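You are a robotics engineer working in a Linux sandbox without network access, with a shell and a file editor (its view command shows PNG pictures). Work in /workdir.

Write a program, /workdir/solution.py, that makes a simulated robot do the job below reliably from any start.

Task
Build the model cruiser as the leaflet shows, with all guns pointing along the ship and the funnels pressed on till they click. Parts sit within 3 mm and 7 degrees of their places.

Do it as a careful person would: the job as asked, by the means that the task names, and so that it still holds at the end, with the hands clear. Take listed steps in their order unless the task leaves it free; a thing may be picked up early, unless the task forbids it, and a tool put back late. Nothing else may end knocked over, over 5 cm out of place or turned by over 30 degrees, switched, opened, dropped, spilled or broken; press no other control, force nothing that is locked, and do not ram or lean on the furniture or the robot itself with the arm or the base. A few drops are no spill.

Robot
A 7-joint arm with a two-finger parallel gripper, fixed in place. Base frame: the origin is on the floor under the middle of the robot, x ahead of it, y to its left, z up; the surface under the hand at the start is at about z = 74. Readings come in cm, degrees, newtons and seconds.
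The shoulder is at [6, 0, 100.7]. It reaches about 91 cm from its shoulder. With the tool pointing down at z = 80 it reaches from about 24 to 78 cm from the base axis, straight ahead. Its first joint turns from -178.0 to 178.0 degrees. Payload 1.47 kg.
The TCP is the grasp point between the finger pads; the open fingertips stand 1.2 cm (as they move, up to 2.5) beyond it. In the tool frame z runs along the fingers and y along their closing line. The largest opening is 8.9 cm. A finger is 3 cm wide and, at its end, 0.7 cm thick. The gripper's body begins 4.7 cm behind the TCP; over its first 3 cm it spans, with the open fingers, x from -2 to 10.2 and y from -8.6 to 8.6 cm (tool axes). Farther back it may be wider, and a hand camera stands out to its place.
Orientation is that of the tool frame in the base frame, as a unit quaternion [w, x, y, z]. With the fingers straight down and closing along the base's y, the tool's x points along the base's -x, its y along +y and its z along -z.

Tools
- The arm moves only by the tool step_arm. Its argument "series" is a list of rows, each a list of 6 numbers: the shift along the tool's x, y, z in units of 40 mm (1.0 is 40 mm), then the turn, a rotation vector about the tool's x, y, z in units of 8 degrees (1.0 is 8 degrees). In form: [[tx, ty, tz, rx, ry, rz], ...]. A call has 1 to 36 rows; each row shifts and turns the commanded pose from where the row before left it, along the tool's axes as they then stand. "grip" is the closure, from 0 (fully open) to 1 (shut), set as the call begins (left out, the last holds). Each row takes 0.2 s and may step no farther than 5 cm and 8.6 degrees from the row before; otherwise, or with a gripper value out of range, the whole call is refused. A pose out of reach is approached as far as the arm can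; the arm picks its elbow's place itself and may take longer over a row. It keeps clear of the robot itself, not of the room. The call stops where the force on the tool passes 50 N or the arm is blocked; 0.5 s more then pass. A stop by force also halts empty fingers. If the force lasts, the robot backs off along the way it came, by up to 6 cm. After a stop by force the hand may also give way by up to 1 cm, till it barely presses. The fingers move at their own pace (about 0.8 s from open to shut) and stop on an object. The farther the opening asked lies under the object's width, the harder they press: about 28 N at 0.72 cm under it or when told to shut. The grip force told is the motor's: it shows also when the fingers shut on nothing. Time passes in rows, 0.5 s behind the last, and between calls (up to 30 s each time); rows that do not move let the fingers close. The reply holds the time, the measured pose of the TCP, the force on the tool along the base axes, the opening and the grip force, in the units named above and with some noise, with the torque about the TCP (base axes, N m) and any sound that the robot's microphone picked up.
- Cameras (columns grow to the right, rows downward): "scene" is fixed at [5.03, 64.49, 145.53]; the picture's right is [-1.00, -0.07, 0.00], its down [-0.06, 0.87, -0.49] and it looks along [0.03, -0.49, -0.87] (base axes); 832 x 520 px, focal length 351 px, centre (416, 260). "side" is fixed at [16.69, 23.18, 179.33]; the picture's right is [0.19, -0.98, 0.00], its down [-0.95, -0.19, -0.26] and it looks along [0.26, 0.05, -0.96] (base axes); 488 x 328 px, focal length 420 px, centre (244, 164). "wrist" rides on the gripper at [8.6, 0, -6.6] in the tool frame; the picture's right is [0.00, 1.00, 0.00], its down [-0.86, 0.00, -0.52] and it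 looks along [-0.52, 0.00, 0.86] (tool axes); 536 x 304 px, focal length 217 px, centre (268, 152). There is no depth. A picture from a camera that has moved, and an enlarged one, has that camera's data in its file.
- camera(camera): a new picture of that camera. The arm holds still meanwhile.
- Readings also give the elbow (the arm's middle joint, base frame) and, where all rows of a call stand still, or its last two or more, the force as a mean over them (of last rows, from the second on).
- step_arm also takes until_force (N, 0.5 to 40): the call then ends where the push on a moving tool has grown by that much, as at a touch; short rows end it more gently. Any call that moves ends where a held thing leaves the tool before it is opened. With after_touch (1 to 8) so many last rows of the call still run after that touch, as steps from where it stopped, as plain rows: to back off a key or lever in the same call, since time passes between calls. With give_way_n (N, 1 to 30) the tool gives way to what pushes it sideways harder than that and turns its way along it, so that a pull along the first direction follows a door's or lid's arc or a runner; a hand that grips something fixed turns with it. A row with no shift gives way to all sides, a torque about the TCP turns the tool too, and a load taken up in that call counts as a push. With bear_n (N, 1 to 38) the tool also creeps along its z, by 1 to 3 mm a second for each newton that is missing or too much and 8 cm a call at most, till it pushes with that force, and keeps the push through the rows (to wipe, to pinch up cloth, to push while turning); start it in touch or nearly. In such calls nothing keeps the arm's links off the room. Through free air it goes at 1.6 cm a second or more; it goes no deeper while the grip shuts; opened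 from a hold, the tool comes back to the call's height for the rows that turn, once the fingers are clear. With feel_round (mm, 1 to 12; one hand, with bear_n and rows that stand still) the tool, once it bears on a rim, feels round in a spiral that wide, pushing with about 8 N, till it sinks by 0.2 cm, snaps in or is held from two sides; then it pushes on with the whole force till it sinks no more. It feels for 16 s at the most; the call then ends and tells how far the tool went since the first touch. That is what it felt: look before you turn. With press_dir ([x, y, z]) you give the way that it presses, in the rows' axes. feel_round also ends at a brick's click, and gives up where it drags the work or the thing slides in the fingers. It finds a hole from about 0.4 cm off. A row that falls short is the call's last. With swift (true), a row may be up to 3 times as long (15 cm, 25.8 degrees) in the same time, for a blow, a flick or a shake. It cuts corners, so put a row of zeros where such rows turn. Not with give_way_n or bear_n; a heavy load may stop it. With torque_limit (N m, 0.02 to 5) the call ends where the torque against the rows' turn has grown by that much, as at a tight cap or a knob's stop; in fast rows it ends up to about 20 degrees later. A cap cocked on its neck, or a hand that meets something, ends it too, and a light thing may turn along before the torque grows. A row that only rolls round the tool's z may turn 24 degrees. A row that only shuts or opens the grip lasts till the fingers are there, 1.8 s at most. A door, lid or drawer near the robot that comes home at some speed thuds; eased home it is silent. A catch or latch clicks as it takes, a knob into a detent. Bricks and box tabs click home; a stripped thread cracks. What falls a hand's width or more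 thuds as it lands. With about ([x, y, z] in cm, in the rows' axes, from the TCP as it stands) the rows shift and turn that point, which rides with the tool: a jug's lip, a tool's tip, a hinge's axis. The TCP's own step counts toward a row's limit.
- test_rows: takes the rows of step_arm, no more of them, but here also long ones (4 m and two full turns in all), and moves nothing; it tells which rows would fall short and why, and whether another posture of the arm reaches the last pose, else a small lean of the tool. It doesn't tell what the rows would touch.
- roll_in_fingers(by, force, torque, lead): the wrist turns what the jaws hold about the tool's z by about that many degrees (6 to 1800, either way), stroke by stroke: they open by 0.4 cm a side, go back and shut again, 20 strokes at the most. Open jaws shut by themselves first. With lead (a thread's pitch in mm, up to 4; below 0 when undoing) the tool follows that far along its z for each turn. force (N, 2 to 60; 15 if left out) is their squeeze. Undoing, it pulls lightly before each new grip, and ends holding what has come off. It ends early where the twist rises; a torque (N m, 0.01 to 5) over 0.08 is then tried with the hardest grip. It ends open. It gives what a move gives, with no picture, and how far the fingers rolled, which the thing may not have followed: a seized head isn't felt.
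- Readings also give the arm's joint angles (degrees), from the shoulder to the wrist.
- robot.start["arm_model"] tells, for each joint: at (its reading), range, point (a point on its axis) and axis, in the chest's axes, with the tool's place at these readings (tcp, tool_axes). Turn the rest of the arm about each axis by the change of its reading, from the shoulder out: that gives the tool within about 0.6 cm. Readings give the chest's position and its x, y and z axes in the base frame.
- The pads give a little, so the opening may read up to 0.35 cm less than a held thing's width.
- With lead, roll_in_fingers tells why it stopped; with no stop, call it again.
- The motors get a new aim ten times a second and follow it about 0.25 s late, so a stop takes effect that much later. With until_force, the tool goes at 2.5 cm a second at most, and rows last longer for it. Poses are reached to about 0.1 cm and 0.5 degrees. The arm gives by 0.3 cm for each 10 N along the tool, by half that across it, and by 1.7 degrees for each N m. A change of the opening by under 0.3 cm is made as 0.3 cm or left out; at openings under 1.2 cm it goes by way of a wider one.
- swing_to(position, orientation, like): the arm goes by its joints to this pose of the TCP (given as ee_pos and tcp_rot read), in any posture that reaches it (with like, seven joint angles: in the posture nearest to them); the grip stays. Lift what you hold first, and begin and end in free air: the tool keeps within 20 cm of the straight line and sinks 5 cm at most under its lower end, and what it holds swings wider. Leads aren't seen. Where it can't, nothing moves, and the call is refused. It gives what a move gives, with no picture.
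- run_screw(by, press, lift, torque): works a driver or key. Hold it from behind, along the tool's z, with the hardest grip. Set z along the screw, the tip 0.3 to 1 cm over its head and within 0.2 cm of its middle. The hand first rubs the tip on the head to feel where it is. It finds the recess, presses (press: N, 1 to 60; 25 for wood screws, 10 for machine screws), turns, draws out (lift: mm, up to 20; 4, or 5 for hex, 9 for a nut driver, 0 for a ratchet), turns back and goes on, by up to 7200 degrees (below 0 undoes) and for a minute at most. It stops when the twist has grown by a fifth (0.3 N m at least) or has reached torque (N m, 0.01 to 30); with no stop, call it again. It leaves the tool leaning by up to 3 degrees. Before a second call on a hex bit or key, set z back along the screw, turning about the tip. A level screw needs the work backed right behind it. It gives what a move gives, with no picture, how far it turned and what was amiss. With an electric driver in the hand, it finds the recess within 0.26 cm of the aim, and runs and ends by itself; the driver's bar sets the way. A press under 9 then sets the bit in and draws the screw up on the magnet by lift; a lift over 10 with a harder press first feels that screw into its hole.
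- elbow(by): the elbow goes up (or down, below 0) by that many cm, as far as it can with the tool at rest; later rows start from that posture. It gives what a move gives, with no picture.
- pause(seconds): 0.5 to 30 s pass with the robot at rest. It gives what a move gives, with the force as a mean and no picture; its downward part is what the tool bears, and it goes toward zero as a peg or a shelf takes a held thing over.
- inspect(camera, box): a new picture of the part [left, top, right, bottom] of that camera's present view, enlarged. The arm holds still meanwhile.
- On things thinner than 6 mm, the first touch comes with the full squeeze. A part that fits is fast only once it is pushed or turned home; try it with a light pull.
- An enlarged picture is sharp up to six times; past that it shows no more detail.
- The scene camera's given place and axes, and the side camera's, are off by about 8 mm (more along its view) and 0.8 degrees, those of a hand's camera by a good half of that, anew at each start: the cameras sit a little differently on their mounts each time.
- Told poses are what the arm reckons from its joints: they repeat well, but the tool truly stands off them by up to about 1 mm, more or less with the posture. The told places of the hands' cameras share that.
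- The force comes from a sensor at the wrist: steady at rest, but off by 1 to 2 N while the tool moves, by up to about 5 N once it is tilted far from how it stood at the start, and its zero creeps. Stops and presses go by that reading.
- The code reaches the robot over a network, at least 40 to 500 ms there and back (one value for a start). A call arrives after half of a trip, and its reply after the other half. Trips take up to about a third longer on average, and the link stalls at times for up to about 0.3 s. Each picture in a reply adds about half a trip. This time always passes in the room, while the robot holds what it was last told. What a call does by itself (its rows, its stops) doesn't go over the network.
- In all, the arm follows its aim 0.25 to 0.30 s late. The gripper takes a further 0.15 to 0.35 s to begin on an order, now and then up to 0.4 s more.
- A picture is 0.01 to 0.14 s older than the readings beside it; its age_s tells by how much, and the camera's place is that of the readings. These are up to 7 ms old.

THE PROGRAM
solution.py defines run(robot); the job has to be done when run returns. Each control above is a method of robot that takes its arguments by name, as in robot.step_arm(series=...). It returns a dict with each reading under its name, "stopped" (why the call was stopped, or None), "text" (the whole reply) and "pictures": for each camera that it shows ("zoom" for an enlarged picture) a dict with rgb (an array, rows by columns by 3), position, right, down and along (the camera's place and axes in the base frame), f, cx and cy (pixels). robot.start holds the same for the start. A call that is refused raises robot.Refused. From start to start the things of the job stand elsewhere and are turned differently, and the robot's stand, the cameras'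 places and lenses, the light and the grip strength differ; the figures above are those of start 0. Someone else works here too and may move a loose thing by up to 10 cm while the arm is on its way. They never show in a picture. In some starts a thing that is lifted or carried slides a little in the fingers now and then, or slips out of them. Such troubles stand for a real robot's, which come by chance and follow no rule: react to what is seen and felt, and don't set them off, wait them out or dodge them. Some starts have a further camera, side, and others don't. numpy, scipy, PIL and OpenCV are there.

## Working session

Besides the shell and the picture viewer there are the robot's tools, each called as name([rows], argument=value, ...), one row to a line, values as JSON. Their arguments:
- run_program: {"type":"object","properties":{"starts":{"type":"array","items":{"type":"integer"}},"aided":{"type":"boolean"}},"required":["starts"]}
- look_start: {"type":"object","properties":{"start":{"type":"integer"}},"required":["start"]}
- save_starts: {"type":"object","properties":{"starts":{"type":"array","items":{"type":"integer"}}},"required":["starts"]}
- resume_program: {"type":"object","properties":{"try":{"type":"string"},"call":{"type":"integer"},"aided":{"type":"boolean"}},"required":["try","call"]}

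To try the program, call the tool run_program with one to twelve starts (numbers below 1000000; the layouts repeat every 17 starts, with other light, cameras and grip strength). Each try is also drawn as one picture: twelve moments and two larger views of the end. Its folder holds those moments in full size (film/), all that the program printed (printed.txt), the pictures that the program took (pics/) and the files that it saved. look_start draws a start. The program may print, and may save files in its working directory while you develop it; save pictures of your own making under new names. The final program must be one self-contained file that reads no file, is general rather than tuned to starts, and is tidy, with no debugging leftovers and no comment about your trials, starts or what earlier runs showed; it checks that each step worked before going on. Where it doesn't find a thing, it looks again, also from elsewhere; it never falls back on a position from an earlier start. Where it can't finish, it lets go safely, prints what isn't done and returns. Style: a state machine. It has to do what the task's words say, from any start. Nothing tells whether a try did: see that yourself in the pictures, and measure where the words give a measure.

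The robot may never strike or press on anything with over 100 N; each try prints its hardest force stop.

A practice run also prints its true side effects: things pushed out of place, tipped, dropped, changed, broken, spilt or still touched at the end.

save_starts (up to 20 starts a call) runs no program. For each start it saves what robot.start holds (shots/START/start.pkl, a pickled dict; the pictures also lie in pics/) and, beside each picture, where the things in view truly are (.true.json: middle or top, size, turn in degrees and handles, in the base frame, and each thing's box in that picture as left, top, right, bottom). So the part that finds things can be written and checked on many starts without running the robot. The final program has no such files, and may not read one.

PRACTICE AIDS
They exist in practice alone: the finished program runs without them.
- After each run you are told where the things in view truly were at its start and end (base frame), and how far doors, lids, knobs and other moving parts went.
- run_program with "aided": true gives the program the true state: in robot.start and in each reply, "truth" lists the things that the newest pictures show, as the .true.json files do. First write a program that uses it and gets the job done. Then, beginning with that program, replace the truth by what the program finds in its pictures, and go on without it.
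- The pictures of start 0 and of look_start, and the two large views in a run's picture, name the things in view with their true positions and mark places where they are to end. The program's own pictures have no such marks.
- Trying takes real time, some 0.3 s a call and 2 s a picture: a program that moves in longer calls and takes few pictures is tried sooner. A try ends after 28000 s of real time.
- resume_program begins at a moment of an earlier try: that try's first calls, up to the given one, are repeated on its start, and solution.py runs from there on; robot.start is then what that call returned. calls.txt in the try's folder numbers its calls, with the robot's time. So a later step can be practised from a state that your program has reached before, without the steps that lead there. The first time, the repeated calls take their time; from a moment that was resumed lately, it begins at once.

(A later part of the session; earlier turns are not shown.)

```bash
cd /workdir; sed -n 310,545p dev/job.py
```

```text
            if twist is None:
                in_sight = self.bench.in_view(thing, arm.pose, arm.opening) > 0.2
            else:
                turned = wrap(arm.polar()[5] + twist)
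                in_sight = self.travel(self.bench.viewpoint(thing.middle, 20, turned, 0, arm.opening, thing))
            if in_sight:
                views = [arm.look(thing.middle, 3.5 * (thing.shape.radius + 1.2)), arm.look(thing.middle, 34)]
                dump('check', self, views)  #DEV
                fits.append(self.judge(thing, views))
        return max(fits, key=lambda fit: fit.match + 0.1 * fit.right + 0.1 * fit.on_ship, default=None)

    def unseat(self, thing, fit):
        """Counts a part as loose again, with all that stands on it; as missing if the fit has not found it."""
        log('WRONG', thing.seat.name)  #DEV
        riders = [t for t in self.built().values() if t.seat and t.seat.base == thing.seat.name]
        if any(t.seat and t.seat.name in self.clicked for t in [thing] + riders):
            print('The %s is out of place and cannot be taken off.' % thing.seat.name)
            self.given_up.add(thing.seat.name)
            return
        for rider in riders:
            self.unseat(rider, None)
        thing.seat = None
        if fit and fit.match > 0.6:
            thing.place = fit.place
        elif fit:
            self.look_for(thing)

    def forget_moved(self, views):
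        """Takes the loose things off the bench that these views would have to show, but do not."""
        for thing in self.loose(*KINDS):
            showing = [view for view in views if view.shows(apply(thing.place, thing.shape.corners)).all()
                       and self.bench.in_view(thing, view.tool, view.opening) > 0.7]
            if showing and not is_there(self.bench.fit(thing, showing, ANYHOW, (0.4, 0.25, 0.15))):
                log('GONE', thing.kind.name, thing.middle)  #DEV
                self.bench = self.bench.without(thing)

    def find_seated(self, views):
        """Counts a missing part as in its seat where the views show it there, till the ship is looked over."""
        for seat in (s for s in SEATS if self.tries[s.name] and s.name not in self.given_up):
            if seat.name not in self.built() and seat.base in self.built() and seat.kind in self.missing():
                thing = Thing(seat.kind, self.seat_place(seat))
                fit = self.bench.fit(thing, views, SEATED, FINE[1:4])
                log('IN SEAT?', seat.name, fit.score, fit.match, fit.values)  #DEV
                if is_there(fit) and fit.match > 0.6 and not self.bench.overlaps(thing):
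                    thing.seat, self.knocked = seat, True
                    self.bench.things.append(thing)

    def plan_for(self, seat):
        """The next plan toward filling a seat, and whether it ends there."""
        bench, goals, plan = self.bench, in_all_turns(seat.kind, [(0.0, self.seat_place(seat))]), None
        strays = sorted((t for t in self.loose(*KINDS) if is_perched(t)), key=lambda t: -t.middle[2])
        if strays and [t.kind for t in strays] != [seat.kind]:
            plan = next(filter(None, (plan_aside(bench, stray, self.spots) for stray in strays)), None)
            if plan:
                return plan, False
        if seat.name in self.built():
            return plan_move(bench, self.built()[seat.name], goals), True
        parts = [t for t in strays if t.kind is seat.kind] or self.loose(seat.kind)
        for part in parts:
            plan = plan_move(bench, part, goals, plan.cost if plan else np.inf) or plan
        for part in sorted(parts, key=as_supplied, reverse=True) if not plan or plan.cost > 11 else ():
            detour = plan_detour(bench, part, self.spots, goals, plan.cost - 3 if plan else 20)
            if detour:
                return detour, False
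        return (plan, True) if plan else (next(filter(None, map(self.clear_way, parts)), None), False)

    def clear_way(self, part):
        """A plan that takes a part that cannot go to its seat, or a loose part that is near it, to a free place."""
        gaps = {t: gap_between(part.shape, part.place, t.shape, t.place, 6.0)
                for t in self.loose(*KINDS) if t is not part and not t.shoved}
        near = sorted((t for t in gaps if gaps[t] < 6.0), key=lambda t: gaps[t] - t.middle[2])
        for thing in near + [part] if can_grip(self.bench.without(*near), part) else [part] + near:
            plan = plan_aside(self.bench, thing, self.spots)
            if plan:
                thing.shoved = True
                return plan
        return None

    def right_deckhouse(self):
        """A plan toward putting a capsized deckhouse back on its foot, or None."""
        part = next(filter(is_capsized, self.loose(DECKHOUSE)), None)
        self.tries['righting'] += part is not None
        return plan_righting(self.bench, part, self.spots) if part and self.tries['righting'] < 8 else None

    def fetch_early(self):
        """A plan that takes a part to a free place before the growing ship gets in the way of the hand, or None."""
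        fixed = self.bench.without(*self.loose(*KINDS))
        for part in self.loose(*KINDS):
            if part.kind.grips and not part.may_wait and not is_perched(part) and self.tries['fetch'] < 10:
                earlier = SEATS[:max(k for k, seat in enumerate(SEATS) if seat.kind is part.kind)]
                grown = fixed.plus(*(Thing(s.kind, self.seat_place(s)) for s in earlier if s.name not in self.built()))
                now, later = can_grip(fixed, part), can_grip(grown, part)
                if not now or not later or later.cost > now.cost + 1.5:
                    plan = plan_aside(self.bench, part, self.spots)
                    log('FETCH', part.kind.name, now and now.cost, later and later.cost, bool(plan))  #DEV
                    if plan:
                        self.tries['fetch'] += 1
                        return plan
                part.may_wait = True
        return None

    # The states

    def find_hull(self):
        guesses = [find_hull(View(picture, opening=self.arm.opening if name == 'wrist' else None))
                   for name, picture in self.robot.start['pictures'].items()]
        points = [place[:3, 3] - DECK * UP for score, place in sorted(guesses, key=lambda g: -g[0]) if score > 0.3]
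        points += [from_polar((bearing, 60, TABLE, 0, 0, 0))[:3, 3] for bearing in (0, 40, 80, -40, -80)]
        for point in points:
            for _ in range(2):
                if not self.travel(self.bench.viewpoint(point, 46, 0, 20)):
                    break
                self.arm.straighten()
                self.wide_view = self.arm.look()
                score, place = find_hull(self.wide_view)
                if score < 0.48:
                    break
                if np.linalg.norm((place[:3, 3] - point)[:2]) < 8:
                    place = self.bench.fit(Thing(HULL, place), [self.wide_view], LEVEL, (1.2, 0.6, 0.4)).place
                    self.bench.things = [Thing(HULL, place)]
                    return State.SURVEY
                point = place[:3, 3] - DECK * UP
        return State.FINISH

    def survey(self):
        bench, hull = self.bench, self.bench.hull
        obstacles, self.spots = find_surroundings(self.wide_view, hull)
        bench.things += obstacles
        views = self.overlook_all()
        self.arm.straighten()
        near = [self.overlook(apply(hull.place, (x, 0, 0)), 24, twist, 0, 28)
                for x, twist in ((-13, -110), (13, -110), (13, 110), (-13, 110))]
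        of_hull = [view for view in [self.wide_view] + views + near
                   if view and view.shows(apply(hull.place, hull.shape.points)).mean() > 0.25]
        calibration = calibrate(hull, of_hull)
        if calibration is None:
            self.tries['survey'] += 1
            return State.FIND_HULL if self.tries['survey'] < 3 else State.FINISH
        hull.place, self.arm.mount = calibration
        for view in views + of_hull:
            view.remount(self.arm.mount)
        bench.white = np.median([colour for view in of_hull for paint, colour, area, upward in view.paints(hull)
                                 if paint == 'white' and upward > 0.9 and area > 200], axis=0)
        find_things(bench, views, self.missing())
        return State.SEARCH if self.missing() else State.CHOOSE

    def choose(self):
        self.seat = seat = next((s for s in SEATS if not self.is_done(s) and s.name not in self.given_up
                                 and s.base in self.built()), None)
        shuts_in = seat and seat.kind in (DECKHOUSE, BRIDGE) and not self.tries[seat.name]  # the small turrets
        if self.knocked or self.changed and (shuts_in or not seat):
            return State.INSPECT
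        if not seat:
            return State.FINISH
        self.plan, self.final = self.right_deckhouse() or self.fetch_early(), False
        if not self.plan and self.tries[seat.name] < MOST_TRIES:
            self.tries[seat.name] += 1
            self.plan, self.final = self.plan_for(seat)
        if not self.plan and self.tries[seat.name] < MOST_TRIES and seat.name not in self.built():
            self.tries[seat.name] += MOST_TRIES // 3
            parts = self.loose(seat.kind)
            log('NO PLAN', seat.name, len(parts))  #DEV
            return self.look_for(parts[-1], tumbled=True) if parts else self.lose(self.lost_at)
        if not self.plan:
            log('GIVEN UP', seat.name)  #DEV
            self.given_up.add(seat.name)
            return State.CHOOSE
        log('PLAN', show(self.plan), self.final)  #DEV
        return State.APPROACH

    def search(self):
        """Looks for what is missing or has moved: first round the place where it was lost, then everywhere."""
        turn_of_search = self.tries['search']
        self.tries['search'] += 1
        if self.lost_at is not None and turn_of_search < 2:
            sides = [(110, 30, 0), (-110, 30, 0), (0, 30, 10)] if turn_of_search else [(0, 34, 20)]
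            point = np.r_[self.lost_at[:2], TABLE + DECK * self.over_ship(self.lost_at, 2)]
            views = [self.overlook(point, distance, twist, lean, 44) for twist, distance, lean in sides]
            views = [view for view in views if view]
        else:
            views = self.overlook_all(twist=(60, -60, 0)[turn_of_search % 3])
        dump('search', self, views)  #DEV
        self.forget_moved(views)
        self.find_seated(views)
        known, tumbled = len(self.bench.things), len(views) > 1
        find_things(self.bench, views, self.missing(), tumbled)
        log('SEARCHED', [k.name for k in self.missing()])  #DEV
        self.doubtful = [t for t in self.bench.things[known:]
                         if tumbled and not (t.kind in (HOLDER, MAST) and t.place[2, 2] > 0.98)]
        return self.search_on()

    def search_on(self):
        if self.doubtful:
            return State.STUDY
        return State.SEARCH if self.missing() and self.tries['search'] < 5 else State.CHOOSE

    def study(self):
        """Looks closely, from up to three sides, at a part that a search has found: is it one, and which way up?"""
        thing, views = self.doubtful.pop(), []
        for twist in (0, 110, -110):
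            size = thing.shape.radius
            if self.travel(self.bench.viewpoint(thing.middle, 19 + size, twist, 0, self.arm.opening, thing)):
                views.append(self.arm.look(thing.middle, 3 * size + 12))
        self.bench = self.bench.without(thing)
        if views:
            dump('study', self, views)  #DEV
            fit = which_way_up(self.bench, thing, views)
            log('STUDIED', thing.kind.name, fit.score, fit.match, fit.thing.middle, fit.place[2, :3])  #DEV
            self.bench.things += [fit.thing] if fit.score > CLEARLY and fit.match > 0.58 else []
        return self.search_on()

    def approach(self):
        arm, plan, thing = self.arm, self.plan, self.plan.thing
        stand = backed(plan.pick)
        if self.bench.in_view(thing, stand, plan.opening) < (0.3 if thing.kind in (DECKHOUSE, MAST) else 0.6):
            stand = self.bench.viewpoint(thing.middle, 22, polar(stand)[5], 0, plan.opening, thing)
        if plan.opening < arm.opening or self.bench.clearance(arm.pose, plan.opening) >= ROOM:
            arm.set_fingers(plan.opening)
        if not self.travel(stand):
            return self.miss()
        arm.set_fingers(plan.opening)
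        view = arm.look(thing.middle, 3.5 * (thing.shape.radius + 0.9))
        spread = ANYHOW if not as_supplied(thing) else IN_HOLDER if thing.kind is MAST else ON_TABLE
        fit, scene = self.bench.fit(thing, [view], spread, FINE), self.bench.without(thing)
        if fit.score < 0.7 and thing.kind.folds == 1:  # it may point another way than it seemed to
            turned = [Thing(thing.kind, fit.place @ flat(0, 0, 0, yaw)) for yaw in range(12, 360, 12)]
            fit = max([fit] + [scene.fit(t, [view], spread, FINE, Fit) for t in turned], key=lambda f: f.score)
        log('SEEN', fit.score, fit.match, fit.values); keep('pick', view, [Thing(thing.kind, fit.place)], self.bench.without(thing).things)  #DEV
        if not is_there(fit):
            if thing.seat:
                self.knocked = True
                return State.CHOOSE
            arm.straight(backed(arm.pose, 3))
            self.tries[self.seat.name, 'not there'] += 1
            return self.look_for(thing, tumbled=self.tries[self.seat.name, 'not there'] > 1)
        change, shift = fit.place @ inv(thing.place), Thing(thing.kind, fit.place).middle - thing.middle
```

```bash
cd /workdir; sed -n 1075,1345p runs/043_start138/log.txt | grep -v "^ *[0-9.]*    \. " | cut -c1-200
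```

```text
  83.5 SEEN 0.89 0.945 [-0.02 -0.    0.02 -0.06 -0.04 -3.47  0.  ]
  83.5    kept 84
  83.5 STATE GRASP fore lookout tub 496
  83.6 GRIP 2.2 2.15 27.1 [ 0.14 -0.03  0.12]
  83.6 LIFT [array([0. , 0. , 4.8])]
  83.6 STATE CARRY fore lookout tub 501
  83.7 DROPPED lookout tub CARRY [57.88 26.65 80.25] 
  83.7 STATE SEARCH fore lookout tub 502
  83.9    dump 57
  83.9 IN SEAT? fore lookout tub 0.0 0.0 [0. 0. 0. 0. 0. 0. 0.]
  94.6   cand lookout tub 0.679 0.708 2.214 [58.95 22.48 75.03] [-0.94 -0.35 -0.03]
  94.6    found
  94.6   cand lookout tub 0.672 0.702 2.171 [58.95 22.48 75.03] [-1.   -0.02 -0.03]
  94.6   cand lookout tub 0.437 0.448 0.804 [59.18 22.72 75.1 ] [0.59 0.08 0.81]
  94.6   cand lookout tub 0.427 0.472 0.757 [59.04 22.73 74.88] [-0.09  0.02 -1.  ]
  94.6   cand lookout tub 0.425 0.459 0.743 [59.02 22.72 74.69] [ 0.11 -0.02  0.99]
  94.6   cand lookout tub 0.42 0.463 0.712 [59.03 22.71 74.88] [ 0.1  -0.02 -1.  ]
  94.6   cand lookout tub 0.514 0.627 0.474 [73.53 30.38 82.29] [-0.84 -0.11 -0.53]
  94.6   cand lookout tub 0.359 0.435 0.329 [66.33 30.62 81.7 ] [-0.84 -0.04 -0.54]
  94.6   cand lookout tub 0.356 0.487 0.27 [57.71 38.87 84.27] [-1.    0.   -0.04]
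  94.6   cand lookout tub 0.336 0.471 0.175 [57.75 38.85 84.23] [-1.   -0.03 -0.05]
  94.6   cand lookout tub 0.352 0.449 0.167 [72.09 28.5  82.18] [-0.95  0.02 -0.32]
  94.6   cand lookout tub 0.275 0.455 -0.038 [73.93 30.08 82.14] [-1.   -0.01  0.05]
  94.6   cand lookout tub 0.27 0.352 -0.173 [65.99 30.4  81.97] [-1.   -0.02 -0.09]
  94.6   cand lookout tub 0.241 0.367 -0.212 [71.57 29.07 82.25] [-0.96 -0.04  0.27]
  94.6   cand lookout tub 0.25 0.436 -0.268 [67.83 22.2  77.1 ] [-0.71  0.61  0.36]
  94.6   cand lookout tub 0.24 0.399 -0.281 [63.77 16.47 77.52] [-0.94  0.33 -0.13]
  94.6   cand lookout tub 0.233 0.356 -0.333 [69.14 21.05 77.92] [-1.   -0.   -0.05]
  94.6   cand lookout tub 0.228 0.361 -0.382 [67.67 22.37 77.29] [-1.   -0.02 -0.02]
  94.6   cand lookout tub 0.219 0.351 -0.405 [69.16 21.19 77.84] [-1.   -0.03  0.04]
  94.6   cand lookout tub 0.195 0.364 -0.481 [64.14 16.74 77.26] [-0.96  0.02  0.27]
  94.6 SEARCHED []
  94.6 STATE STUDY fore lookout tub 511
  94.7    dump 58
  95.4 STUDIED lookout tub 0.648 0.674 [58.94 22.47 74.91] [-0.93 -0.37 -0.02]
  95.4 STATE CHOOSE fore lookout tub 520
  96.0 PLAN lookout tub cost 0.6 w 2.1/3.8 lean 7 8 str 51.4 60.2 tw -125 -6 tilt 0.0 pad [-0.3  0.   3. ] at [30.86 51.69 74.65] True
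  96.0 STATE APPROACH fore lookout tub 520
  96.2 SEEN 0.878 0.942 [-0.    0.    0.02 -0.02 -0.03 -2.55  0.  ]
  96.2    kept 85
  96.2 STATE GRASP fore lookout tub 526
  96.2 GRIP 2.2 2.15 27.5 [ 0.02 -0.01  0.06]
  96.2 LIFT [array([0. , 0. , 4.8])]
  96.3 STATE CARRY fore lookout tub 530
  96.4 STATE ALIGN fore lookout tub 531
  96.4    dump 59
  96.5 HELD lookout tub 0.828 [ 0.    0.01 -0.   -0.19 -0.27  0.04 -0.  ]
  97.8 SHIP 0.798 [-0.03 -0.02 -0.07 -0.05 -0.02  0.06 -0.01]
  97.8 BASE 0.857 [ 0.01 -0.   -0.   -0.02  0.28  0.   -0.  ]
  97.9    kept 86
  97.9 ERROR 0.131 [-0.09  0.11  2.67 -0.35 -0.16 -0.2 ]
  97.9 STATE ALIGN fore lookout tub 535
  97.9    dump 60
  98.0 HELD lookout tub 0.837 [ 0.    0.01 -0.   -0.12 -0.18  0.16 -0.  ]
  99.1 SHIP 0.788 [-0.01 -0.   -0.06 -0.01 -0.11  0.08 -0.01]
  99.2 BASE 0.877 [ 0.01 -0.01 -0.   -0.08  0.29  0.    0.  ]
  99.2    kept 87
  99.2 ERROR 0.049 [-0.02 -0.05  0.02  0.18  0.22  0.21]
  99.2 LEFT [0.   0.05]
  99.2 STATE LOWER fore lookout tub 538
  99.2 LEFT [-0.06 -0.05]
  99.2 DOWN 0.12 [0.3 0.  5.5] False 
  99.3 STATE RELEASE fore lookout tub 540
  99.3 STATE CHECK fore lookout tub 545
  99.3    dump 61
 100.4 SHIP 0.749 [ 0.06  0.02 -0.06 -0.2   0.29 -0.22  0.02]
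 100.5 BASE 0.88 [ 0.01 -0.01  0.    0.   -0.05  0.    0.01]
 100.6 CHECK fore lookout tub True 0.931 [ 0.02  0.03  0.05 -0.28  0.08 -1.96  0.01] [0.06 0.28]
 100.6    kept 88
 100.6 STATE CHOOSE fore lookout tub 548
 103.7 PLAN lookout tub cost 8.2 w 2.1/3.8 lean 7 0 str 48.3 42.3 tw -37 -36 tilt 90.0 pad [-0.7 -0.   2. ] at [58.94 22.47 74.91] False
 103.7 STATE APPROACH aft lookout tub 548
 103.8 SEEN 0.737 0.786 [ 0.01  0.07  0.1   0.86 -0.9  -0.04 -0.  ]
 103.8    kept 89
 103.8 STATE GRASP aft lookout tub 553
 103.8 GRIP 2.07 2.15 21.8 [-0.04  0.01  0.09]
 103.8 LIFT [array([0. , 0. , 4.8])]
 103.8 STATE CARRY aft lookout tub 557
 103.9 STATE ALIGN aft lookout tub 558
 103.9    dump 62
 104.2 HELD lookout tub 0.71 [-0.02  0.01 -0.01 -0.02  0.17  0.07 -0.  ]
 104.2 ERROR 0.061 [-4.96 -1.39  0.02 -0.3  -0.18 -0.37]
 104.2 LEFT [0.01 0.05]
 104.2 STATE LOWER aft lookout tub 562
 104.2 DOWN -0.115 [-1.3 -0.4  4.9] False 
 104.2 STATE RELEASE aft lookout tub 563
 104.3 STATE CHOOSE aft lookout tub 568
 104.3 PLAN lookout tub cost 5.8 w 2.1/3.8 lean 37 53 str 57.2 60.1 tw -21 -111 tilt 0.0 pad [ 0.  -0.   2.6] at [51.42 20.38 75.1 ] True
 104.3 STATE APPROACH aft lookout tub 568
 104.4 SEEN 0.647 0.665 [-0.4  -0.6  -0.33 -4.52  8.27 -6.93 -0.01]
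 104.5    kept 90
 104.5 STATE CHOOSE aft lookout tub 573
 104.5 PLAN lookout tub cost 7.2 w 2.1/3.8 lean 39 60 str 58.4 60.1 tw -21 -116 tilt 0.0 pad [0.2 0.  2.6] at [51.02 19.78 74.77] True
 104.5 STATE APPROACH aft lookout tub 573
 104.6 SEEN 0.644 0.655 [-0.27 -0.17 -0.08 -0.98  3.87  2.74 -0.01]
 104.6    kept 91
 104.6 STATE GRASP aft lookout tub 578
 104.6 NO ROUTE False
 104.6 STATE SEARCH aft lookout tub 579
 104.8    dump 63
 104.9 GONE lookout tub [50.76 19.61 74.69]
 104.9 IN SEAT? aft lookout tub 0.0 0.0 [0. 0. 0. 0. 0. 0. 0.]
 106.1   cand lookout tub 0.736 0.765 2.463 [51.32 20.35 75.03] [-1.   -0.02 -0.02]
 106.1    found
 106.1   cand lookout tub 0.425 0.473 0.748 [51.24 20.15 74.92] [-0.04  0.15 -0.99]
 106.1   cand lookout tub 0.42 0.465 0.704 [51.25 20.16 74.75] [0.03 0.25 0.97]
 106.1   cand lookout tub 0.0 0.0 -0.0 [67.1  39.39 82.05] [-1. -0. -0.]
 106.1   cand lookout tub 0.0 0.0 -0.0 [69.61 36.95 82.05] [-1. -0. -0.]
 106.1   cand lookout tub 0.29 0.473 -0.054 [62.56 15.34 77.37] [-0.98  0.02  0.21]
 106.1   cand lookout tub 0.274 0.427 -0.138 [63.69 16.92 77.63] [-1.    0.05 -0.  ]
 106.1   cand lookout tub 0.221 0.352 -0.463 [62.7  18.06 77.32] [-0.98 -0.01  0.21]
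 106.1   cand lookout tub 0.187 0.289 -0.53 [65.16 15.14 77.8 ] [-1.   -0.01 -0.06]
 106.1   cand lookout tub 0.002 0.309 -1.728 [60.42 18.18 77.97] [-0.95 -0.   -0.33]
 106.1 SEARCHED []
 106.1 STATE STUDY aft lookout tub 588
 106.3    dump 64
 106.8 STUDIED lookout tub 0.656 0.679 [51.33 20.33 75.  ] [-0.99 -0.12 -0.02]
 106.8 STATE CHOOSE aft lookout tub 597
 107.1 PLAN lookout tub cost 7.0 w 2.1/3.8 lean 32 60 str 56.1 60.1 tw 150 64 tilt 0.0 pad [-0.4 -0.   2.6] at [51.33 20.33 75.  ] True
 107.1 STATE APPROACH aft lookout tub 597
 107.2 SEEN 0.709 0.733 [-0.02 -0.02  0.28 -2.76 -1.54  0.11 -0.01]
 107.2    kept 92
 107.2 STATE GRASP aft lookout tub 602
 107.2 GRIP 2.03 2.15 22.1 [-0.01  0.   -0.04]
 107.2 LIFT [array([0. , 0. , 4.8])]
 107.2 STATE CARRY aft lookout tub 607
 107.3 DROPPED lookout tub CARRY [54.34 26.47 80.5 ] 
 107.3 STATE SEARCH aft lookout tub 608
 107.5    dump 65
 107.6 IN SEAT? aft lookout tub 0.0 0.0 [0. 0. 0. 0. 0. 0. 0.]
 109.2   cand lookout tub 0.784 0.823 2.727 [60.48 20.28 74.93] [-1.    0.02 -0.01]
 109.2    found
 109.2   cand lookout tub 0.437 0.514 0.805 [60.43 20.4  74.63] [ 0.01 -0.05 -1.  ]
 109.2   cand lookout tub 0.436 0.514 0.799 [60.43 20.4  74.51] [ 0.01 -0.05  1.  ]
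 109.2   cand lookout tub 0.431 0.532 0.457 [57.82 39.05 84.28] [-1.   -0.02  0.01]
 109.2   cand lookout tub 0.343 0.463 0.138 [60.55 39.2  84.15] [-1.   -0.    0.09]
 109.2   cand lookout tub 0.303 0.447 0.014 [67.31 22.45 77.4 ] [-1.   -0.01  0.04]
 109.2   cand lookout tub 0.293 0.467 -0.026 [68.91 21.15 77.74] [-0.99 -0.02  0.13]
 109.2   cand lookout tub 0.283 0.43 -0.053 [64.1  17.01 77.71] [-1.   -0.    0.09]
 109.2   cand lookout tub 0.16 0.312 -0.675 [63.15 19.05 77.46] [-1.    0.01 -0.04]
 109.2   cand lookout tub 0.11 0.262 -1.017 [60.67 33.32 82.09] [-1.    0.02  0.03]
 109.2 SEARCHED []
 109.2 STATE STUDY aft lookout tub 618
 109.4    dump 66
 110.0 STUDIED lookout tub 0.724 0.756 [60.47 20.26 74.96] [-0.99 -0.11 -0.04]
 110.0 STATE CHOOSE aft lookout tub 627
 110.4 PLAN lookout tub cost 6.8 w 2.1/3.8 lean 55 37 str 49.9 57.6 tw 146 -84 tilt 0.0 pad [-0.8  0.   2.6] at [60.47 20.26 74.96] True
 110.4 STATE APPROACH aft lookout tub 627
 110.5 SEEN 0.705 0.736 [-0.02  0.01  0.09  1.45  0.81  0.05 -0.01]
 110.5    kept 93
 110.5 STATE GRASP aft lookout tub 632
 110.5 GRIP 2.03 2.15 22.0 [-0.01 -0.02  0.09]
 110.5 LIFT [array([0. , 0. , 4.8])]
 110.6 STATE CARRY aft lookout tub 636
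 110.8 STATE ALIGN aft lookout tub 638
 110.8    dump 67
```

```bash
cd /workdir; python3 - <<'E'
from PIL import Image
import glob
fs=['k091_pick.jpg','k092_pick.jpg','k093_pick.jpg','k094_align.jpg','k095_align.jpg','k103_align.jpg']
ims=[Image.open('runs/043_start138/'+f) for f in fs]
print([i.size for i in ims])
w,h=640,400
M=Image.new('RGB',(w*3,h*2))
for k,i in enumerate(ims):
    i=i.copy(); i.thumbnail((w,h)); M.paste(i,((k%3)*w,(k//3)*h))
M.save('v/m.png')
E
```

```text
[(536, 304), (536, 304), (536, 304), (536, 304), (536, 304), (536, 304)]
```

View /workdir/v/m.png

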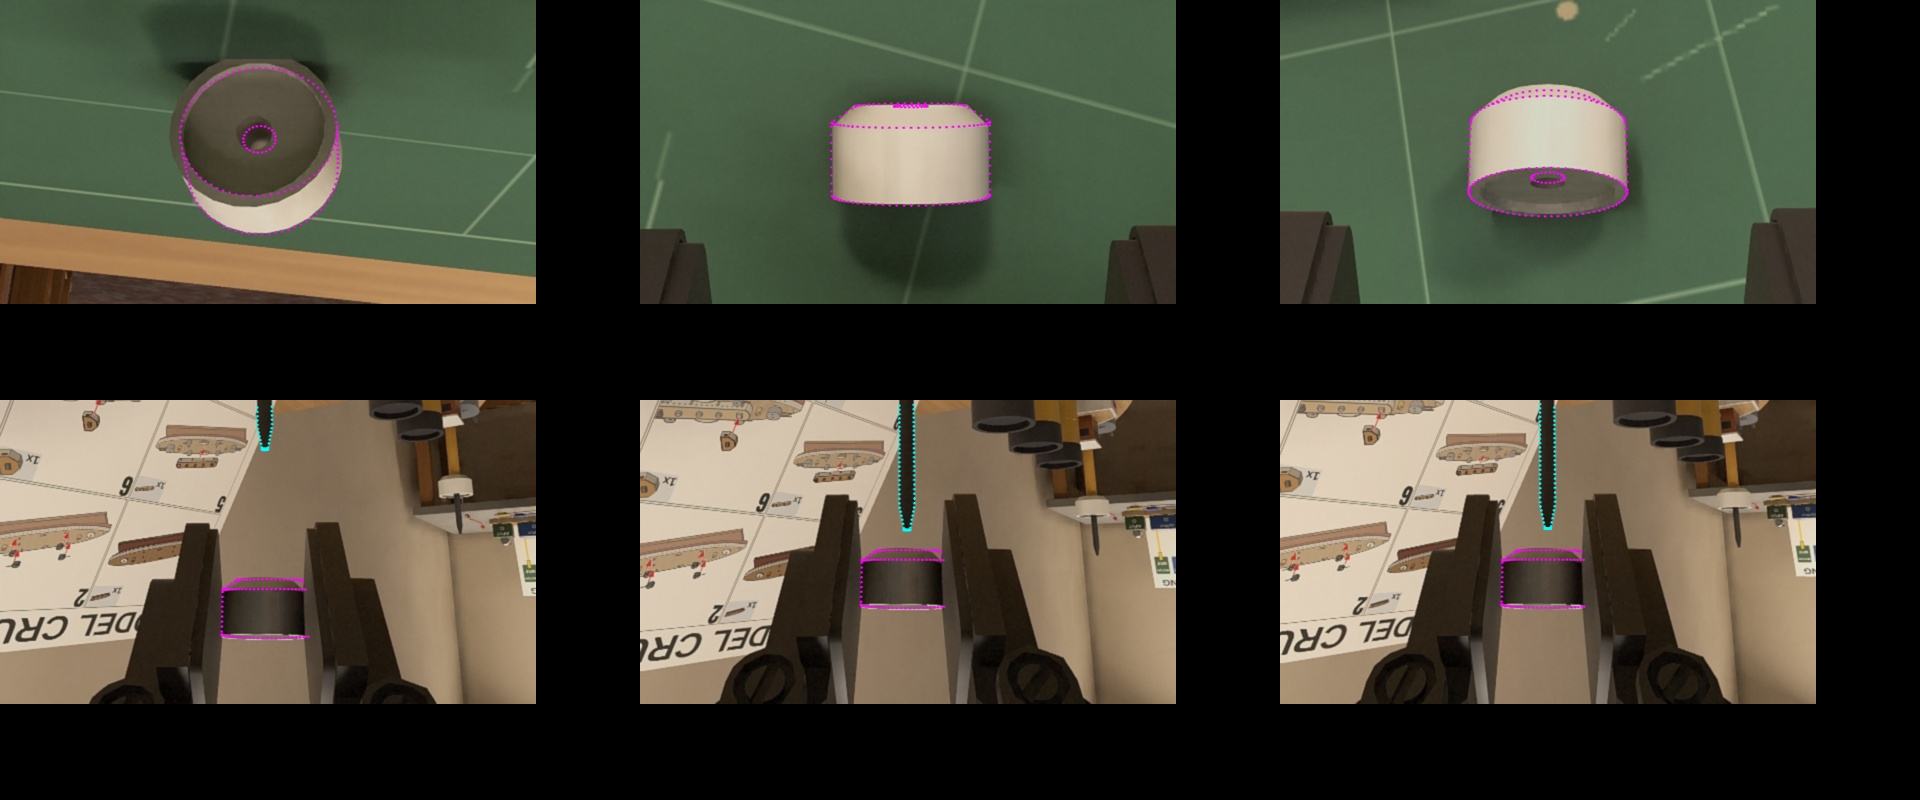

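```bash
cd /workdir; cat dev/replay.py; sed -n 1345,1360p runs/043_start138/log.txt | cut -c1-200; grep -n "TUB" dev/models.py dev/plan.py dev/survey.py; grep -n "def rests" -A22 dev/plan.py; grep -n "def as_it_lies" -A10 dev/plan.py
```

```text
exec(open('/workdir/dev/offsurvey.py').read())
_load('arm','plan','job')
src=open('/workdir/dev/debug.py').read(); exec(src[src.index('def sound'):])
def keep(*a): pass
def dump(*a): pass
BYNAME={k.name:k for k in KINDS+(HULL,)}
def undump(run,n):
    f=glob.glob(f'/workdir/runs/{run}/d{n:03d}_*.pkl')[0]; d=pickle.load(open(f,'rb')); V=[]
    for tool,fl,centre,opening,png in d['views']:
        V.append(View(dict(rgb=cv2.imdecode(png,1),f=fl,cx=centre[0]+.5,cy=centre[1]+.5,right=(1,0,0),down=(0,1,0),along=(0,0,1),position=(0,0,0)),tool,opening,d['mount']))
    T=things_of(d)
    d['bench']=Bench(T,d['white']); d['V']=V; d['seat']=next((s for s in SEATS if s.name==d['seat']),None); d['name']=f.split('_')[-1][:-4]
    return d
def dumps(run):
    for f in sorted(glob.glob(f'/workdir/runs/{run}/d*.pkl')):
        yield int(f.split('/')[-1][1:4]), f.split('_')[-1][:-4]
 110.8    dump 67
 111.2 HELD lookout tub 0.797 [ 0.47  0.13 -0.46 -0.35 -6.92 -0.73  0.02]
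 111.2 SLID lookout tub [ 0.47  0.13 -0.46 -0.25  8.08 -0.77]
 111.3 STATE RETHINK aft lookout tub 641
 111.3 STATE CARRY aft lookout tub 641
 111.5    . [64.63 37.23 99.37] w 2.03 21.5 F [ 2.5 -0.2  0.5] j [24. 38. -1. 65. 32. 69. 39.]  
 111.5    . [65.15 36.66 97.9 ] w 2.03 21.8 F [ 3.7 -0.3  1.2] j [18. 44. -1. 62. 48. 77. 81.]  
 111.5 STATE ALIGN aft lookout tub 643
 111.5    . [65.16 36.65 97.93] w 2.03 21.7 F [ 3.5 -0.4  1.1] j [18. 44. -1. 62. 48. 77. 81.]  
 111.5    dump 68
 111.6 HELD lookout tub 0.829 [ 0.02  0.02 -0.02 -0.18 -0.69  0.92  0.01]
 113.0 SHIP 0.793 [ 0.03 -0.02  0.02 -0.13  0.11 -0.01 -0.  ]
 113.1 BASE 0.918 [ 0.02  0.01 -0.   -0.08 -0.08 -0.    0.  ]
 113.1    kept 94
 113.1 ERROR 0.072 [ 0.04  0.06  2.73  0.66 -0.91 -0.52]
 113.1    . [65.2  36.58 95.2 ] w 2.03 21.9 F [ 3.7 -0.4  1.1] j [19. 45. -1. 64. 47. 74. 78.]  
dev/models.py:160:FUNNEL, MAST, TUB, HULL, HOLDER = funnel(), mast(), lookout_tub(), hull(), holder()
dev/models.py:166:KINDS = (DECKHOUSE, HOLDER, SMALL_TURRET, LIFEBOAT, TWIN_TURRET, BRIDGE, WHEELHOUSE, FUNNEL, MAST, TUB)
dev/models.py:187:    Seat('fore lookout tub', TUB, 'fore mast', flat(0, 0, 8.2)),
dev/models.py:188:    Seat('aft lookout tub', TUB, 'aft mast', flat(0, 0, 8.2)),
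dev/plan.py:165:        level = places[n, 2, 3] if places[n, 2, 3] > TABLE + DECK - 0.5 and kind is not TUB else TABLE
```

```bash
cd /workdir; cat dev/vis.py | sed -n 95,229p; grep -h "SLID" runs/04*/log.txt runs/03*/log.txt | cut -c8-100 | sort | head -80
```

```text
    def unblocked(self, points):
        """Which points of the camera's frame are in the picture, with no blocker before them."""
        keep = self.view.holds(self.view.pixels(points), 3) & (points[:, 2] > 2)
        for shape, place in self.blockers:
            back = inv(place)
            if keep.any():
                keep[keep] = ~shape.hides(back[:3, 3], apply(back, points[keep]))
        return keep

    def pixels(self, index):
        return self.view.pixels(self.points(index))

    def samples(self):
        """The edge points in sight: indices, pixels, normals, lengths (px) and pixels per cm."""
        index = self.shape.visible(inv(self.place)[:3, 3])
        index = index[self.unblocked(apply(self.place, self.shape.points[index]))]
        points = self.points(index)
        pixels = self.view.pixels(points)
        run = (self.view.pixels(points + 0.01 * self.shape.tangents[index] @ self.place[:3, :3].T) - pixels) / 0.01
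        lengths = np.linalg.norm(run, axis=1) * self.shape.lengths[index]
        return index, pixels, unit(run)[:, ::-1] * (1, -1), lengths, self.view.f / points[:, 2]


class Fit:
    """Values that bring the edges of shapes onto those in the pictures.

    model(values) gives the sightings; spread is how far each value is expected to lie from 0;
    reaches are the distances (cm) within which edges are looked for, round by round.
    Of the length (cm) of the edges that are in sight, the share match is found in the pictures.
    """

    def __init__(self, model, spread, reaches):
        self.spread, self.values = np.asarray(spread, float), np.zeros(len(spread))
        self.match = self.length = 0.0
        for reach in reaches:
            self.improve(model, reach)

    def improve(self, model, reach):
        sightings = model(self.values)
        moved = [model(self.values + 1e-3 * e) for e in np.eye(len(self.values))]
        rows = []
        for k, sighting in enumerate(sightings):
            index, pixels, normals, lengths, scale = sighting.samples()
            if len(index):
                slopes = np.stack([((m[k].pixels(index) - pixels) * normals).sum(1) / 1e-3 for m in moved], 1)
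                span = int(np.clip(reach * np.median(scale), 3, 60))
                offsets, strengths = sighting.view.edges_across(pixels, normals, span, 3 if span < 12 else 5)
                pad = ((0, 0), (0, 5 - offsets.shape[1]))
                rows.append((slopes, np.pad(offsets, pad), np.pad(strengths, pad), lengths, scale,
                             np.full(len(index), span)))
        if not rows:
            self.match = self.length = 0.0
            return
        slopes, offsets, strengths, lengths, scale, span = map(np.concatenate, zip(*rows))
        noise = np.hypot(0.6, 0.012 * scale)
        step = np.zeros(len(self.values))
        for share in (0.6, 0.6, 0.5, 0.4, 0.3, 0.3, 0.2, 0.2):
            width = np.maximum(share * span, noise)
            left = offsets - (slopes @ step)[:, None]
            odds = strengths * np.exp(-0.5 * (left / width[:, None]) ** 2)
            odds /= odds.sum(1, keepdims=True) + 0.25
            weight = lengths / (15.0 * noise * width)
            normal = (slopes * (weight * odds.sum(1))[:, None]).T @ slopes + np.diag(self.spread ** -2)
            pull = slopes.T @ (weight * (odds * offsets).sum(1)) - self.values / self.spread ** 2
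            step = np.linalg.solve(normal, pull)
        self.values = self.values + step
        left = offsets - (slopes @ step)[:, None]
        found = (strengths * np.exp(-0.5 * (left / (1.6 * noise[:, None])) ** 2)).max(1)
        self.length = float((lengths / scale).sum())
        self.match = float((found * lengths / scale).sum() / self.length)


def surest_fit(model, spread, reaches):
    """The better of two fits: one that looks far for its edges, and one that trusts where it starts."""
    far, near = Fit(model, spread, reaches), Fit(model, spread, reaches[len(reaches) // 2:] + reaches[-1:])
    return far if far.match > near.match else near


class Finder:
    """Looks for shapes in a view by the directions of their edges, on level planes over a region."""

    LAYER = 0.4

    def __init__(self, view, frame, low, high, scale, known=()):
        self.view, self.frame, self.low, self.scale = view, frame, np.array(low, float), scale
        self.size = [fft.next_fast_len(int(n)) for n in (np.array(high) - low)[::-1] * scale]
        self.grid = self.low + np.moveaxis(np.indices(self.size)[::-1], 0, -1) / scale
        self.mask = cv2.erode(view.unhidden(known), np.ones((5, 5), np.uint8), borderValue=0)
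        self.fields = {}

    def field(self, layer):
        """The spectrum of the edges' doubled angles on one plane."""
        if layer not in self.fields:
            plane = np.dstack([self.grid, np.full(self.size, layer * self.LAYER)])
            points = apply(inv(self.view.camera) @ self.frame, plane)
            pixels = self.view.pixels(points).astype(np.float32)
            usable = (cv2.remap(self.mask, pixels, None, cv2.INTER_NEAREST) > 0) & (points[..., 2] > 2)
            depth = np.median(points[usable][:, 2]) if usable.any() else 1e3
            picture = cv2.GaussianBlur(self.view.image, (0, 0), max(0.3, 0.4 * self.view.f / depth / self.scale))
            level = np.sqrt(cv2.remap(picture, pixels, None, cv2.INTER_LINEAR, borderMode=cv2.BORDER_REPLICATE))
            down, across = np.gradient(level, axis=(0, 1))
            real, imaginary, energy = (cv2.GaussianBlur(a.sum(2), (0, 0), 0.7) for a in
                                       (across ** 2 - down ** 2, 2 * across * down, across ** 2 + down ** 2))
            field = (real + 1j * imaginary) / (energy + 0.25) * usable
            self.fields[layer] = fft.fft2(field.astype(np.complex64))
        return self.fields[layer]

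    def best(self, shape, rest, yaws, count, within=np.inf):
        """The best (score, pose) for a shape that has the pose rest, turned by one of the yaws."""
        index = shape.visible(apply(inv(rest), (0, 0, 1e4)))
        points, run = apply(rest, shape.points[index]), shape.tangents[index] @ rest[:3, :3].T
        weights = -(run[:, 0] + 1j * run[:, 1]) ** 2 * shape.lengths[index]
        weights /= np.abs(weights).sum()
        layers = np.round(points[:, 2] / self.LAYER).astype(int)
        used = [k for k in set(layers) if np.abs(weights[layers == k]).sum() > 0.06]
        layers = np.array(used)[np.abs(layers[:, None] - used).argmin(1)]
        top, top_yaw = np.zeros(self.size, np.float32), np.zeros(self.size)
        for yaw in yaws:
            spin = np.exp(1j * yaw * DEG)
            spots = (points[:, 0] + 1j * points[:, 1]) * spin * self.scale
            cells = np.round([spots.imag, spots.real]).astype(int) % np.array(self.size)[:, None]
            spectrum = 0
            for layer in used:
                template = np.zeros(self.size, np.complex64)
                np.add.at(template, tuple(cells[:, layers == layer]), weights[layers == layer] * spin ** 2)
                spectrum = spectrum + self.field(layer) * fft.fft2(template).conj()
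            score = fft.ifft2(spectrum).real
            top_yaw[score > top] = yaw
            top = np.maximum(top, score)
        top[np.linalg.norm(self.grid, axis=2) > within] = 0
        peaks = np.argwhere((top == ndimage.maximum_filter(top, int(1.5 * self.scale) | 1)) & (top > 0.08))
        peaks = sorted(map(tuple, peaks), key=lambda cell: -top[cell])[:count]
        return [(float(top[cell]), self.frame @ flat(*self.grid[cell], 0, top_yaw[cell]) @ rest) for cell in peaks]


SLID bridge [-0.01  0.02  0.23  0.06  0.07 -0.09]
SLID deckhouse [ 0.01  0.05  0.22  0.06 -0.1  -0.01]
SLID deckhouse [ 0.01 -0.01  0.01 -0.01 -3.1  -0.47]
SLID deckhouse [-0.02 -0.04  0.37  0.05  0.07  0.03]
SLID deckhouse [-0.17  0.06  0.45  0.79  0.07  0.41]
SLID deckhouse [-0.66 -0.18  1.23 -1.78 28.86 -0.61]
SLID funnel [ 0.01 -0.    0.43 -0.06  0.4  -0.11]
SLID funnel [ 0.05  0.01  0.27 -0.03  2.6  -0.23]
SLID funnel [ 0.05 -0.01 -0.2  -0.02 -2.7   0.05]
SLID funnel [ 0.07  0.    0.3  -0.04  2.98  0.02]
SLID funnel [ 2.93 -0.04 -2.86 -0.21  0.2  -0.53]
SLID funnel [-0.07  0.07  0.31  0.04 -5.25  0.63]
SLID funnel [-0.15 -0.03  0.32  0.08 -1.47 -0.07]
SLID funnel [-0.41 -0.04  0.44  0.   -3.57 -0.22]
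SLID funnel [-2.88  0.16  2.57  0.04 18.36 -5.7 ]
SLID lifeboat [ -0.03  -0.08  -0.02   1.32   1.93 -12.02]
SLID lifeboat [ 0.06  0.01 -0.03  0.05 -3.56  0.19]
SLID lifeboat [ 0.46 -0.    0.13  0.09 -0.8   0.08]
SLID lookout tub [ 0.47  0.13 -0.46 -0.25  8.08 -0.77]
SLID mast [ 1.02  0.01  0.4   0.03 -2.2   0.34]
SLID mast [-0.67 -0.1  -0.49 -0.02  3.57  1.48]
SLID small turret [ 0.02 -0.02 -0.   -0.41  0.38  4.26]
SLID small turret [-0.01  0.03 -0.07  1.59 -0.94 -1.93]
SLID small turret [-0.06  0.01  0.12  0.87  0.2   4.4 ]
SLID small turret [-0.09  0.   -0.04 -0.71  0.24  4.25]
SLID small turret [-0.16 -0.05  0.   -2.46 -1.7   4.6 ]
SLID twin turret [ 0.05  0.08 -0.02  2.4  -0.63  6.34]
SLID twin turret [ 0.05 -0.01  0.67 -0.08  2.1   0.06]
SLID twin turret [ 0.05 -0.1  -0.04  1.56  1.13 -4.49]
SLID twin turret [ 0.26  0.11  0.01  0.01 -1.43 10.  ]
SLID twin turret [-0.03 -0.16  0.05 -3.47 -0.42 13.77]
SLID twin turret [-0.05  0.04  0.07  1.18 -0.2   4.32]
SLID twin turret [-0.06  0.05  0.02 -0.03 -1.23  5.04]
SLID twin turret [-0.06 -0.    0.02  0.83 -0.42  3.75]
SLID twin turret [-0.22 -0.1  -0.06 -1.6   0.19  7.72]
SLID twin turret [-0.32  0.09 -0.19 -0.5   0.12  2.46]
```

```bash
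cd /workdir; sed -n 1,77p dev/debug.py | grep -n "def dump" -A14; grep -n "def lookout_tub" -A14 dev/models.py; grep -n "def rests" -A22 dev/*.py | cut -c1-170; grep -n "def as_it_lies" -A10 dev/*.py | cut -c1-170; grep -n "def plan_release" -A25 dev/plan.py; grep -n "def free_frames" -A22 dev/plan.py; grep -n "def in_all_turns" -A8 dev/plan.py
```

```text
19:def dump(name, b, views):  #DEV
20-    DUMPS[0] += 1; log('   dump', DUMPS[0])  #DEV
21-    pickle.dump(dict(plain(b), pose=b.arm.pose, truth=b.robot.truths[-len(views):], load=b.load and dict(b.load.__dict__, thing=None, kind=b.load.kind.name), seat=b.seat.name if b.seat else None,  #DEV
22-        views=[(v.tool, v.f, v.centre, v.opening, cv2.imencode('.png', v.raw)[1]) for v in views]), open('d%03d_%s.pkl' % (DUMPS[0], name), 'wb'))  #DEV
23-RESUME = None  #DEV
24-class Counting:  #DEV
25-    def __init__(self, robot):  #DEV
26-        self.truths = []  #DEV
27-        self.real, self.calls, self.Refused, self.start = robot, 0, robot.Refused, robot.start  #DEV
28-        if RESUME: self.start = dict(robot.pause(seconds=0.5), pictures={'wrist': dict(rgb=np.zeros((304, 536, 3)), f=216.8, cx=268., cy=152.)})  #DEV
29-    def __getattr__(self, name):  #DEV
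30-        def call(**k):  #DEV
31-            self.calls += 1  #DEV
32-            r = getattr(self.real, name)(**k)  #DEV
33-            if name in ('inspect', 'camera'): self.truths.append(r.get('truth'))  #DEV
126:def lookout_tub():
127-    solids = [lathe([(0.77, 0), (1.1, 0.22), (1.1, 1.23)], paint='white')]
128-    marks = [mark(circle(0.235, 12), 1.0, paint='black'), hole(circle(0.235, 12))]
129-    return Kind('lookout tub', Shape(solids, marks), all_round(2.15, (0.22, 1.23)), 24, 4.0)
130-
131-
132-def hull():
133-    half = [(25.1, 0), (24.9, 0.55), (24.5, 1.02), (24, 1.43), (23, 2.02), (22, 2.47), (21, 2.82), (20, 3.13),
134-            (18, 3.58), (16, 3.91), (14, 4.15), (12, 4.33), (8, 4.53), (4, 4.61), (0, 4.62), (-4, 4.6),
135-            (-8, 4.47), (-10, 4.33), (-12, 4.14), (-14, 3.85), (-16, 3.47), (-18, 2.98), (-20, 2.36),
136-            (-21, 1.99), (-22, 1.58), (-23, 1.13), (-24, 0.62), (-25.1, 0)]
137-    solids = [prism(mirrored(half), -4.0, 0, paint='wood', seen=False), peg(-7, 0), peg(8.5, 0),
138-              prism(mirrored([(21, 2.82), (12, 4.33), (-8, 4.47), (-21, 1.99)]), -DECK, -4.0, seen=False),
139-              box((-21.85, -5.05, -DECK), (21.85, 5.05, 1.1 - DECK))]  # the stand, which bow and stern overhang
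140-    marks = [mark(mirrored(half), 0)]
dev/survey.py:112:def rests(kind):
dev/survey.py-113-    """The poses in which a thing can lie on a level top with its middle over the origin; first as it is supplied."""
dev/survey.py-114-    lying = [turn((-math.sin(side * DEG), math.cos(side * DEG), 0), 90) for side in kind.sides]
dev/survey.py-115-    standing = [np.eye(3), turn((1, 0, 0), 180)]
dev/survey.py-116-    turns = {HOLDER: standing[:1], MAST: lying, FUNNEL: lying + standing}.get(kind, standing + lying)
dev/survey.py-117-    return [as_it_lies(Thing(kind, pose(rotation=rotation))) for rotation in turns]
dev/survey.py-118-
dev/survey.py-119-
dev/survey.py-120-def as_it_lies(thing):
dev/survey.py-121-    """A thing's pose, shifted to stand over the origin."""
dev/survey.py-122-    return shifted(thing.place, -np.r_[thing.middle[:2], lowest(thing.shape, thing.place)])
dev/survey.py-123-
dev/survey.py-124-
dev/survey.py-125-def as_supplied(thing):
dev/survey.py-126-    """Whether a thing is on the table the way up in which it came: a funnel lying, all else standing."""
dev/survey.py-127-    return abs(thing.place[2, 2] - (thing.kind is not FUNNEL)) < 0.02 and lowest(thing.shape, thing.place) < TABLE + 0.7
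dev/survey.py-128-
dev/survey.py-129-
dev/survey.py-130-def is_perched(thing):
dev/survey.py-131-    """Whether a loose part has come to lie on another thing."""
dev/survey.py-132-    return lowest(thing.shape, thing.place) > TABLE + 1.3
dev/survey.py-133-
dev/survey.py-134-
dev/survey.py:120:def as_it_lies(thing):
dev/survey.py-121-    """A thing's pose, shifted to stand over the origin."""
dev/survey.py-122-    return shifted(thing.place, -np.r_[thing.middle[:2], lowest(thing.shape, thing.place)])
dev/survey.py-123-
dev/survey.py-124-
dev/survey.py-125-def as_supplied(thing):
dev/survey.py-126-    """Whether a thing is on the table the way up in which it came: a funnel lying, all else standing."""
dev/survey.py-127-    return abs(thing.place[2, 2] - (thing.kind is not FUNNEL)) < 0.02 and lowest(thing.shape, thing.place) < TABLE + 0.7
dev/survey.py-128-
dev/survey.py-129-
dev/survey.py-130-def is_perched(thing):
179:def plan_release(bench, kind, in_hand, width, goals):
180-    """The best of the goals (cost, pose) for a part that is in the hand already, or None."""
181-    places = np.array([place for _, place in goals]).reshape(-1, 4, 4)
182-    costs, rolls = eased(bench, places @ inv(in_hand), places[:, :3, 3], kind.lead + HOVER, 5.0)
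183-    costs += [cost for cost, _ in goals]
184-    best, most = None, np.inf
185-    for n in np.argsort(costs)[:200]:
186-        if costs[n] < most:
187-            there = Thing(kind, rolls[n] @ places[n])
188-            tool = there.place @ inv(in_hand)
189-            cost = costs[n] + tightness(bench, there, tool, width, width + LET_GO, kind.lead + HOVER)
190-            if cost < most:
191-                best, most = there.place, cost - 0.05
192-    return best
193-
194-
195-def in_all_turns(kind, goals):
196-    """Goals (cost, pose) for a kind of part, each in all the turns in which the part looks the same."""
197-    return [(cost, place @ flat(0, 0, 0, 360 * k / kind.folds)) for cost, place in goals for k in range(kind.folds)]
198-
199-
200-def free_frames(bench, thing, spots):
201-    """For a few handy places on the mat, the (cost, level frame) of each turn in which the thing has room there."""
202-    def distances(clouds):
203-        return spatial.cKDTree(np.concatenate(clouds)[:, :2]).query(points)[0]
204-
200:def free_frames(bench, thing, spots):
201-    """For a few handy places on the mat, the (cost, level frame) of each turn in which the thing has room there."""
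202-    def distances(clouds):
203-        return spatial.cKDTree(np.concatenate(clouds)[:, :2]).query(points)[0]
204-
205-    outline, yaws = apply(rests(thing.kind)[0], thing.shape.cloud)[:, :2], np.arange(0, 360, 30)
206-    outline = outline[np.unique((outline / 1.2).round(), axis=0, return_index=True)[1]]
207-    points = spots[:, None, None, :2] + np.array([outline @ turn(UP, yaw)[:2, :2].T for yaw in yaws])
208-    clouds = {t: apply(t.place, t.shape.cloud) for t in bench.without(thing).things if t.kind.name != 'obstacle'}
209-    gaps = distances(list(clouds.values())).min(2)
210-    to_tall = distances([cloud for t, cloud in clouds.items() if t.kind in (HULL, HOLDER, MAST)]).min(2)
211-    on_mat = distances([spots]).max(2) < 4
212-    costs = np.where(on_mat & (gaps > 1.5), np.maximum(4.5 - gaps, 10 - to_tall).clip(0), np.inf)
213-    reach = np.linalg.norm((spots - SHOULDER)[:, :2], axis=1)
214-    merits = np.abs(reach - 50) / 8 + np.linalg.norm(spots - thing.middle, axis=1) / 50
215-    merits += (costs.min(1) + np.median(costs.clip(0, 12), axis=1)) / 2
216-    chosen = []
217-    for k in np.argsort(merits)[:np.isfinite(merits).sum()]:
218-        if len(chosen) < 5 and all(np.linalg.norm(spots[k] - spots[other]) > 5 for other in chosen):
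219-            chosen.append(k)
220-    return [sorted(((cost / 2, flat(*spots[k], yaw)) for cost, yaw in zip(costs[k], yaws) if cost < np.inf),
221-                   key=lambda stop: stop[0]) for k in chosen]
222-
195:def in_all_turns(kind, goals):
196-    """Goals (cost, pose) for a kind of part, each in all the turns in which the part looks the same."""
197-    return [(cost, place @ flat(0, 0, 0, 360 * k / kind.folds)) for cost, place in goals for k in range(kind.folds)]
198-
199-
200-def free_frames(bench, thing, spots):
201-    """For a few handy places on the mat, the (cost, level frame) of each turn in which the thing has room there."""
202-    def distances(clouds):
203-        return spatial.cKDTree(np.concatenate(clouds)[:, :2]).query(points)[0]
```

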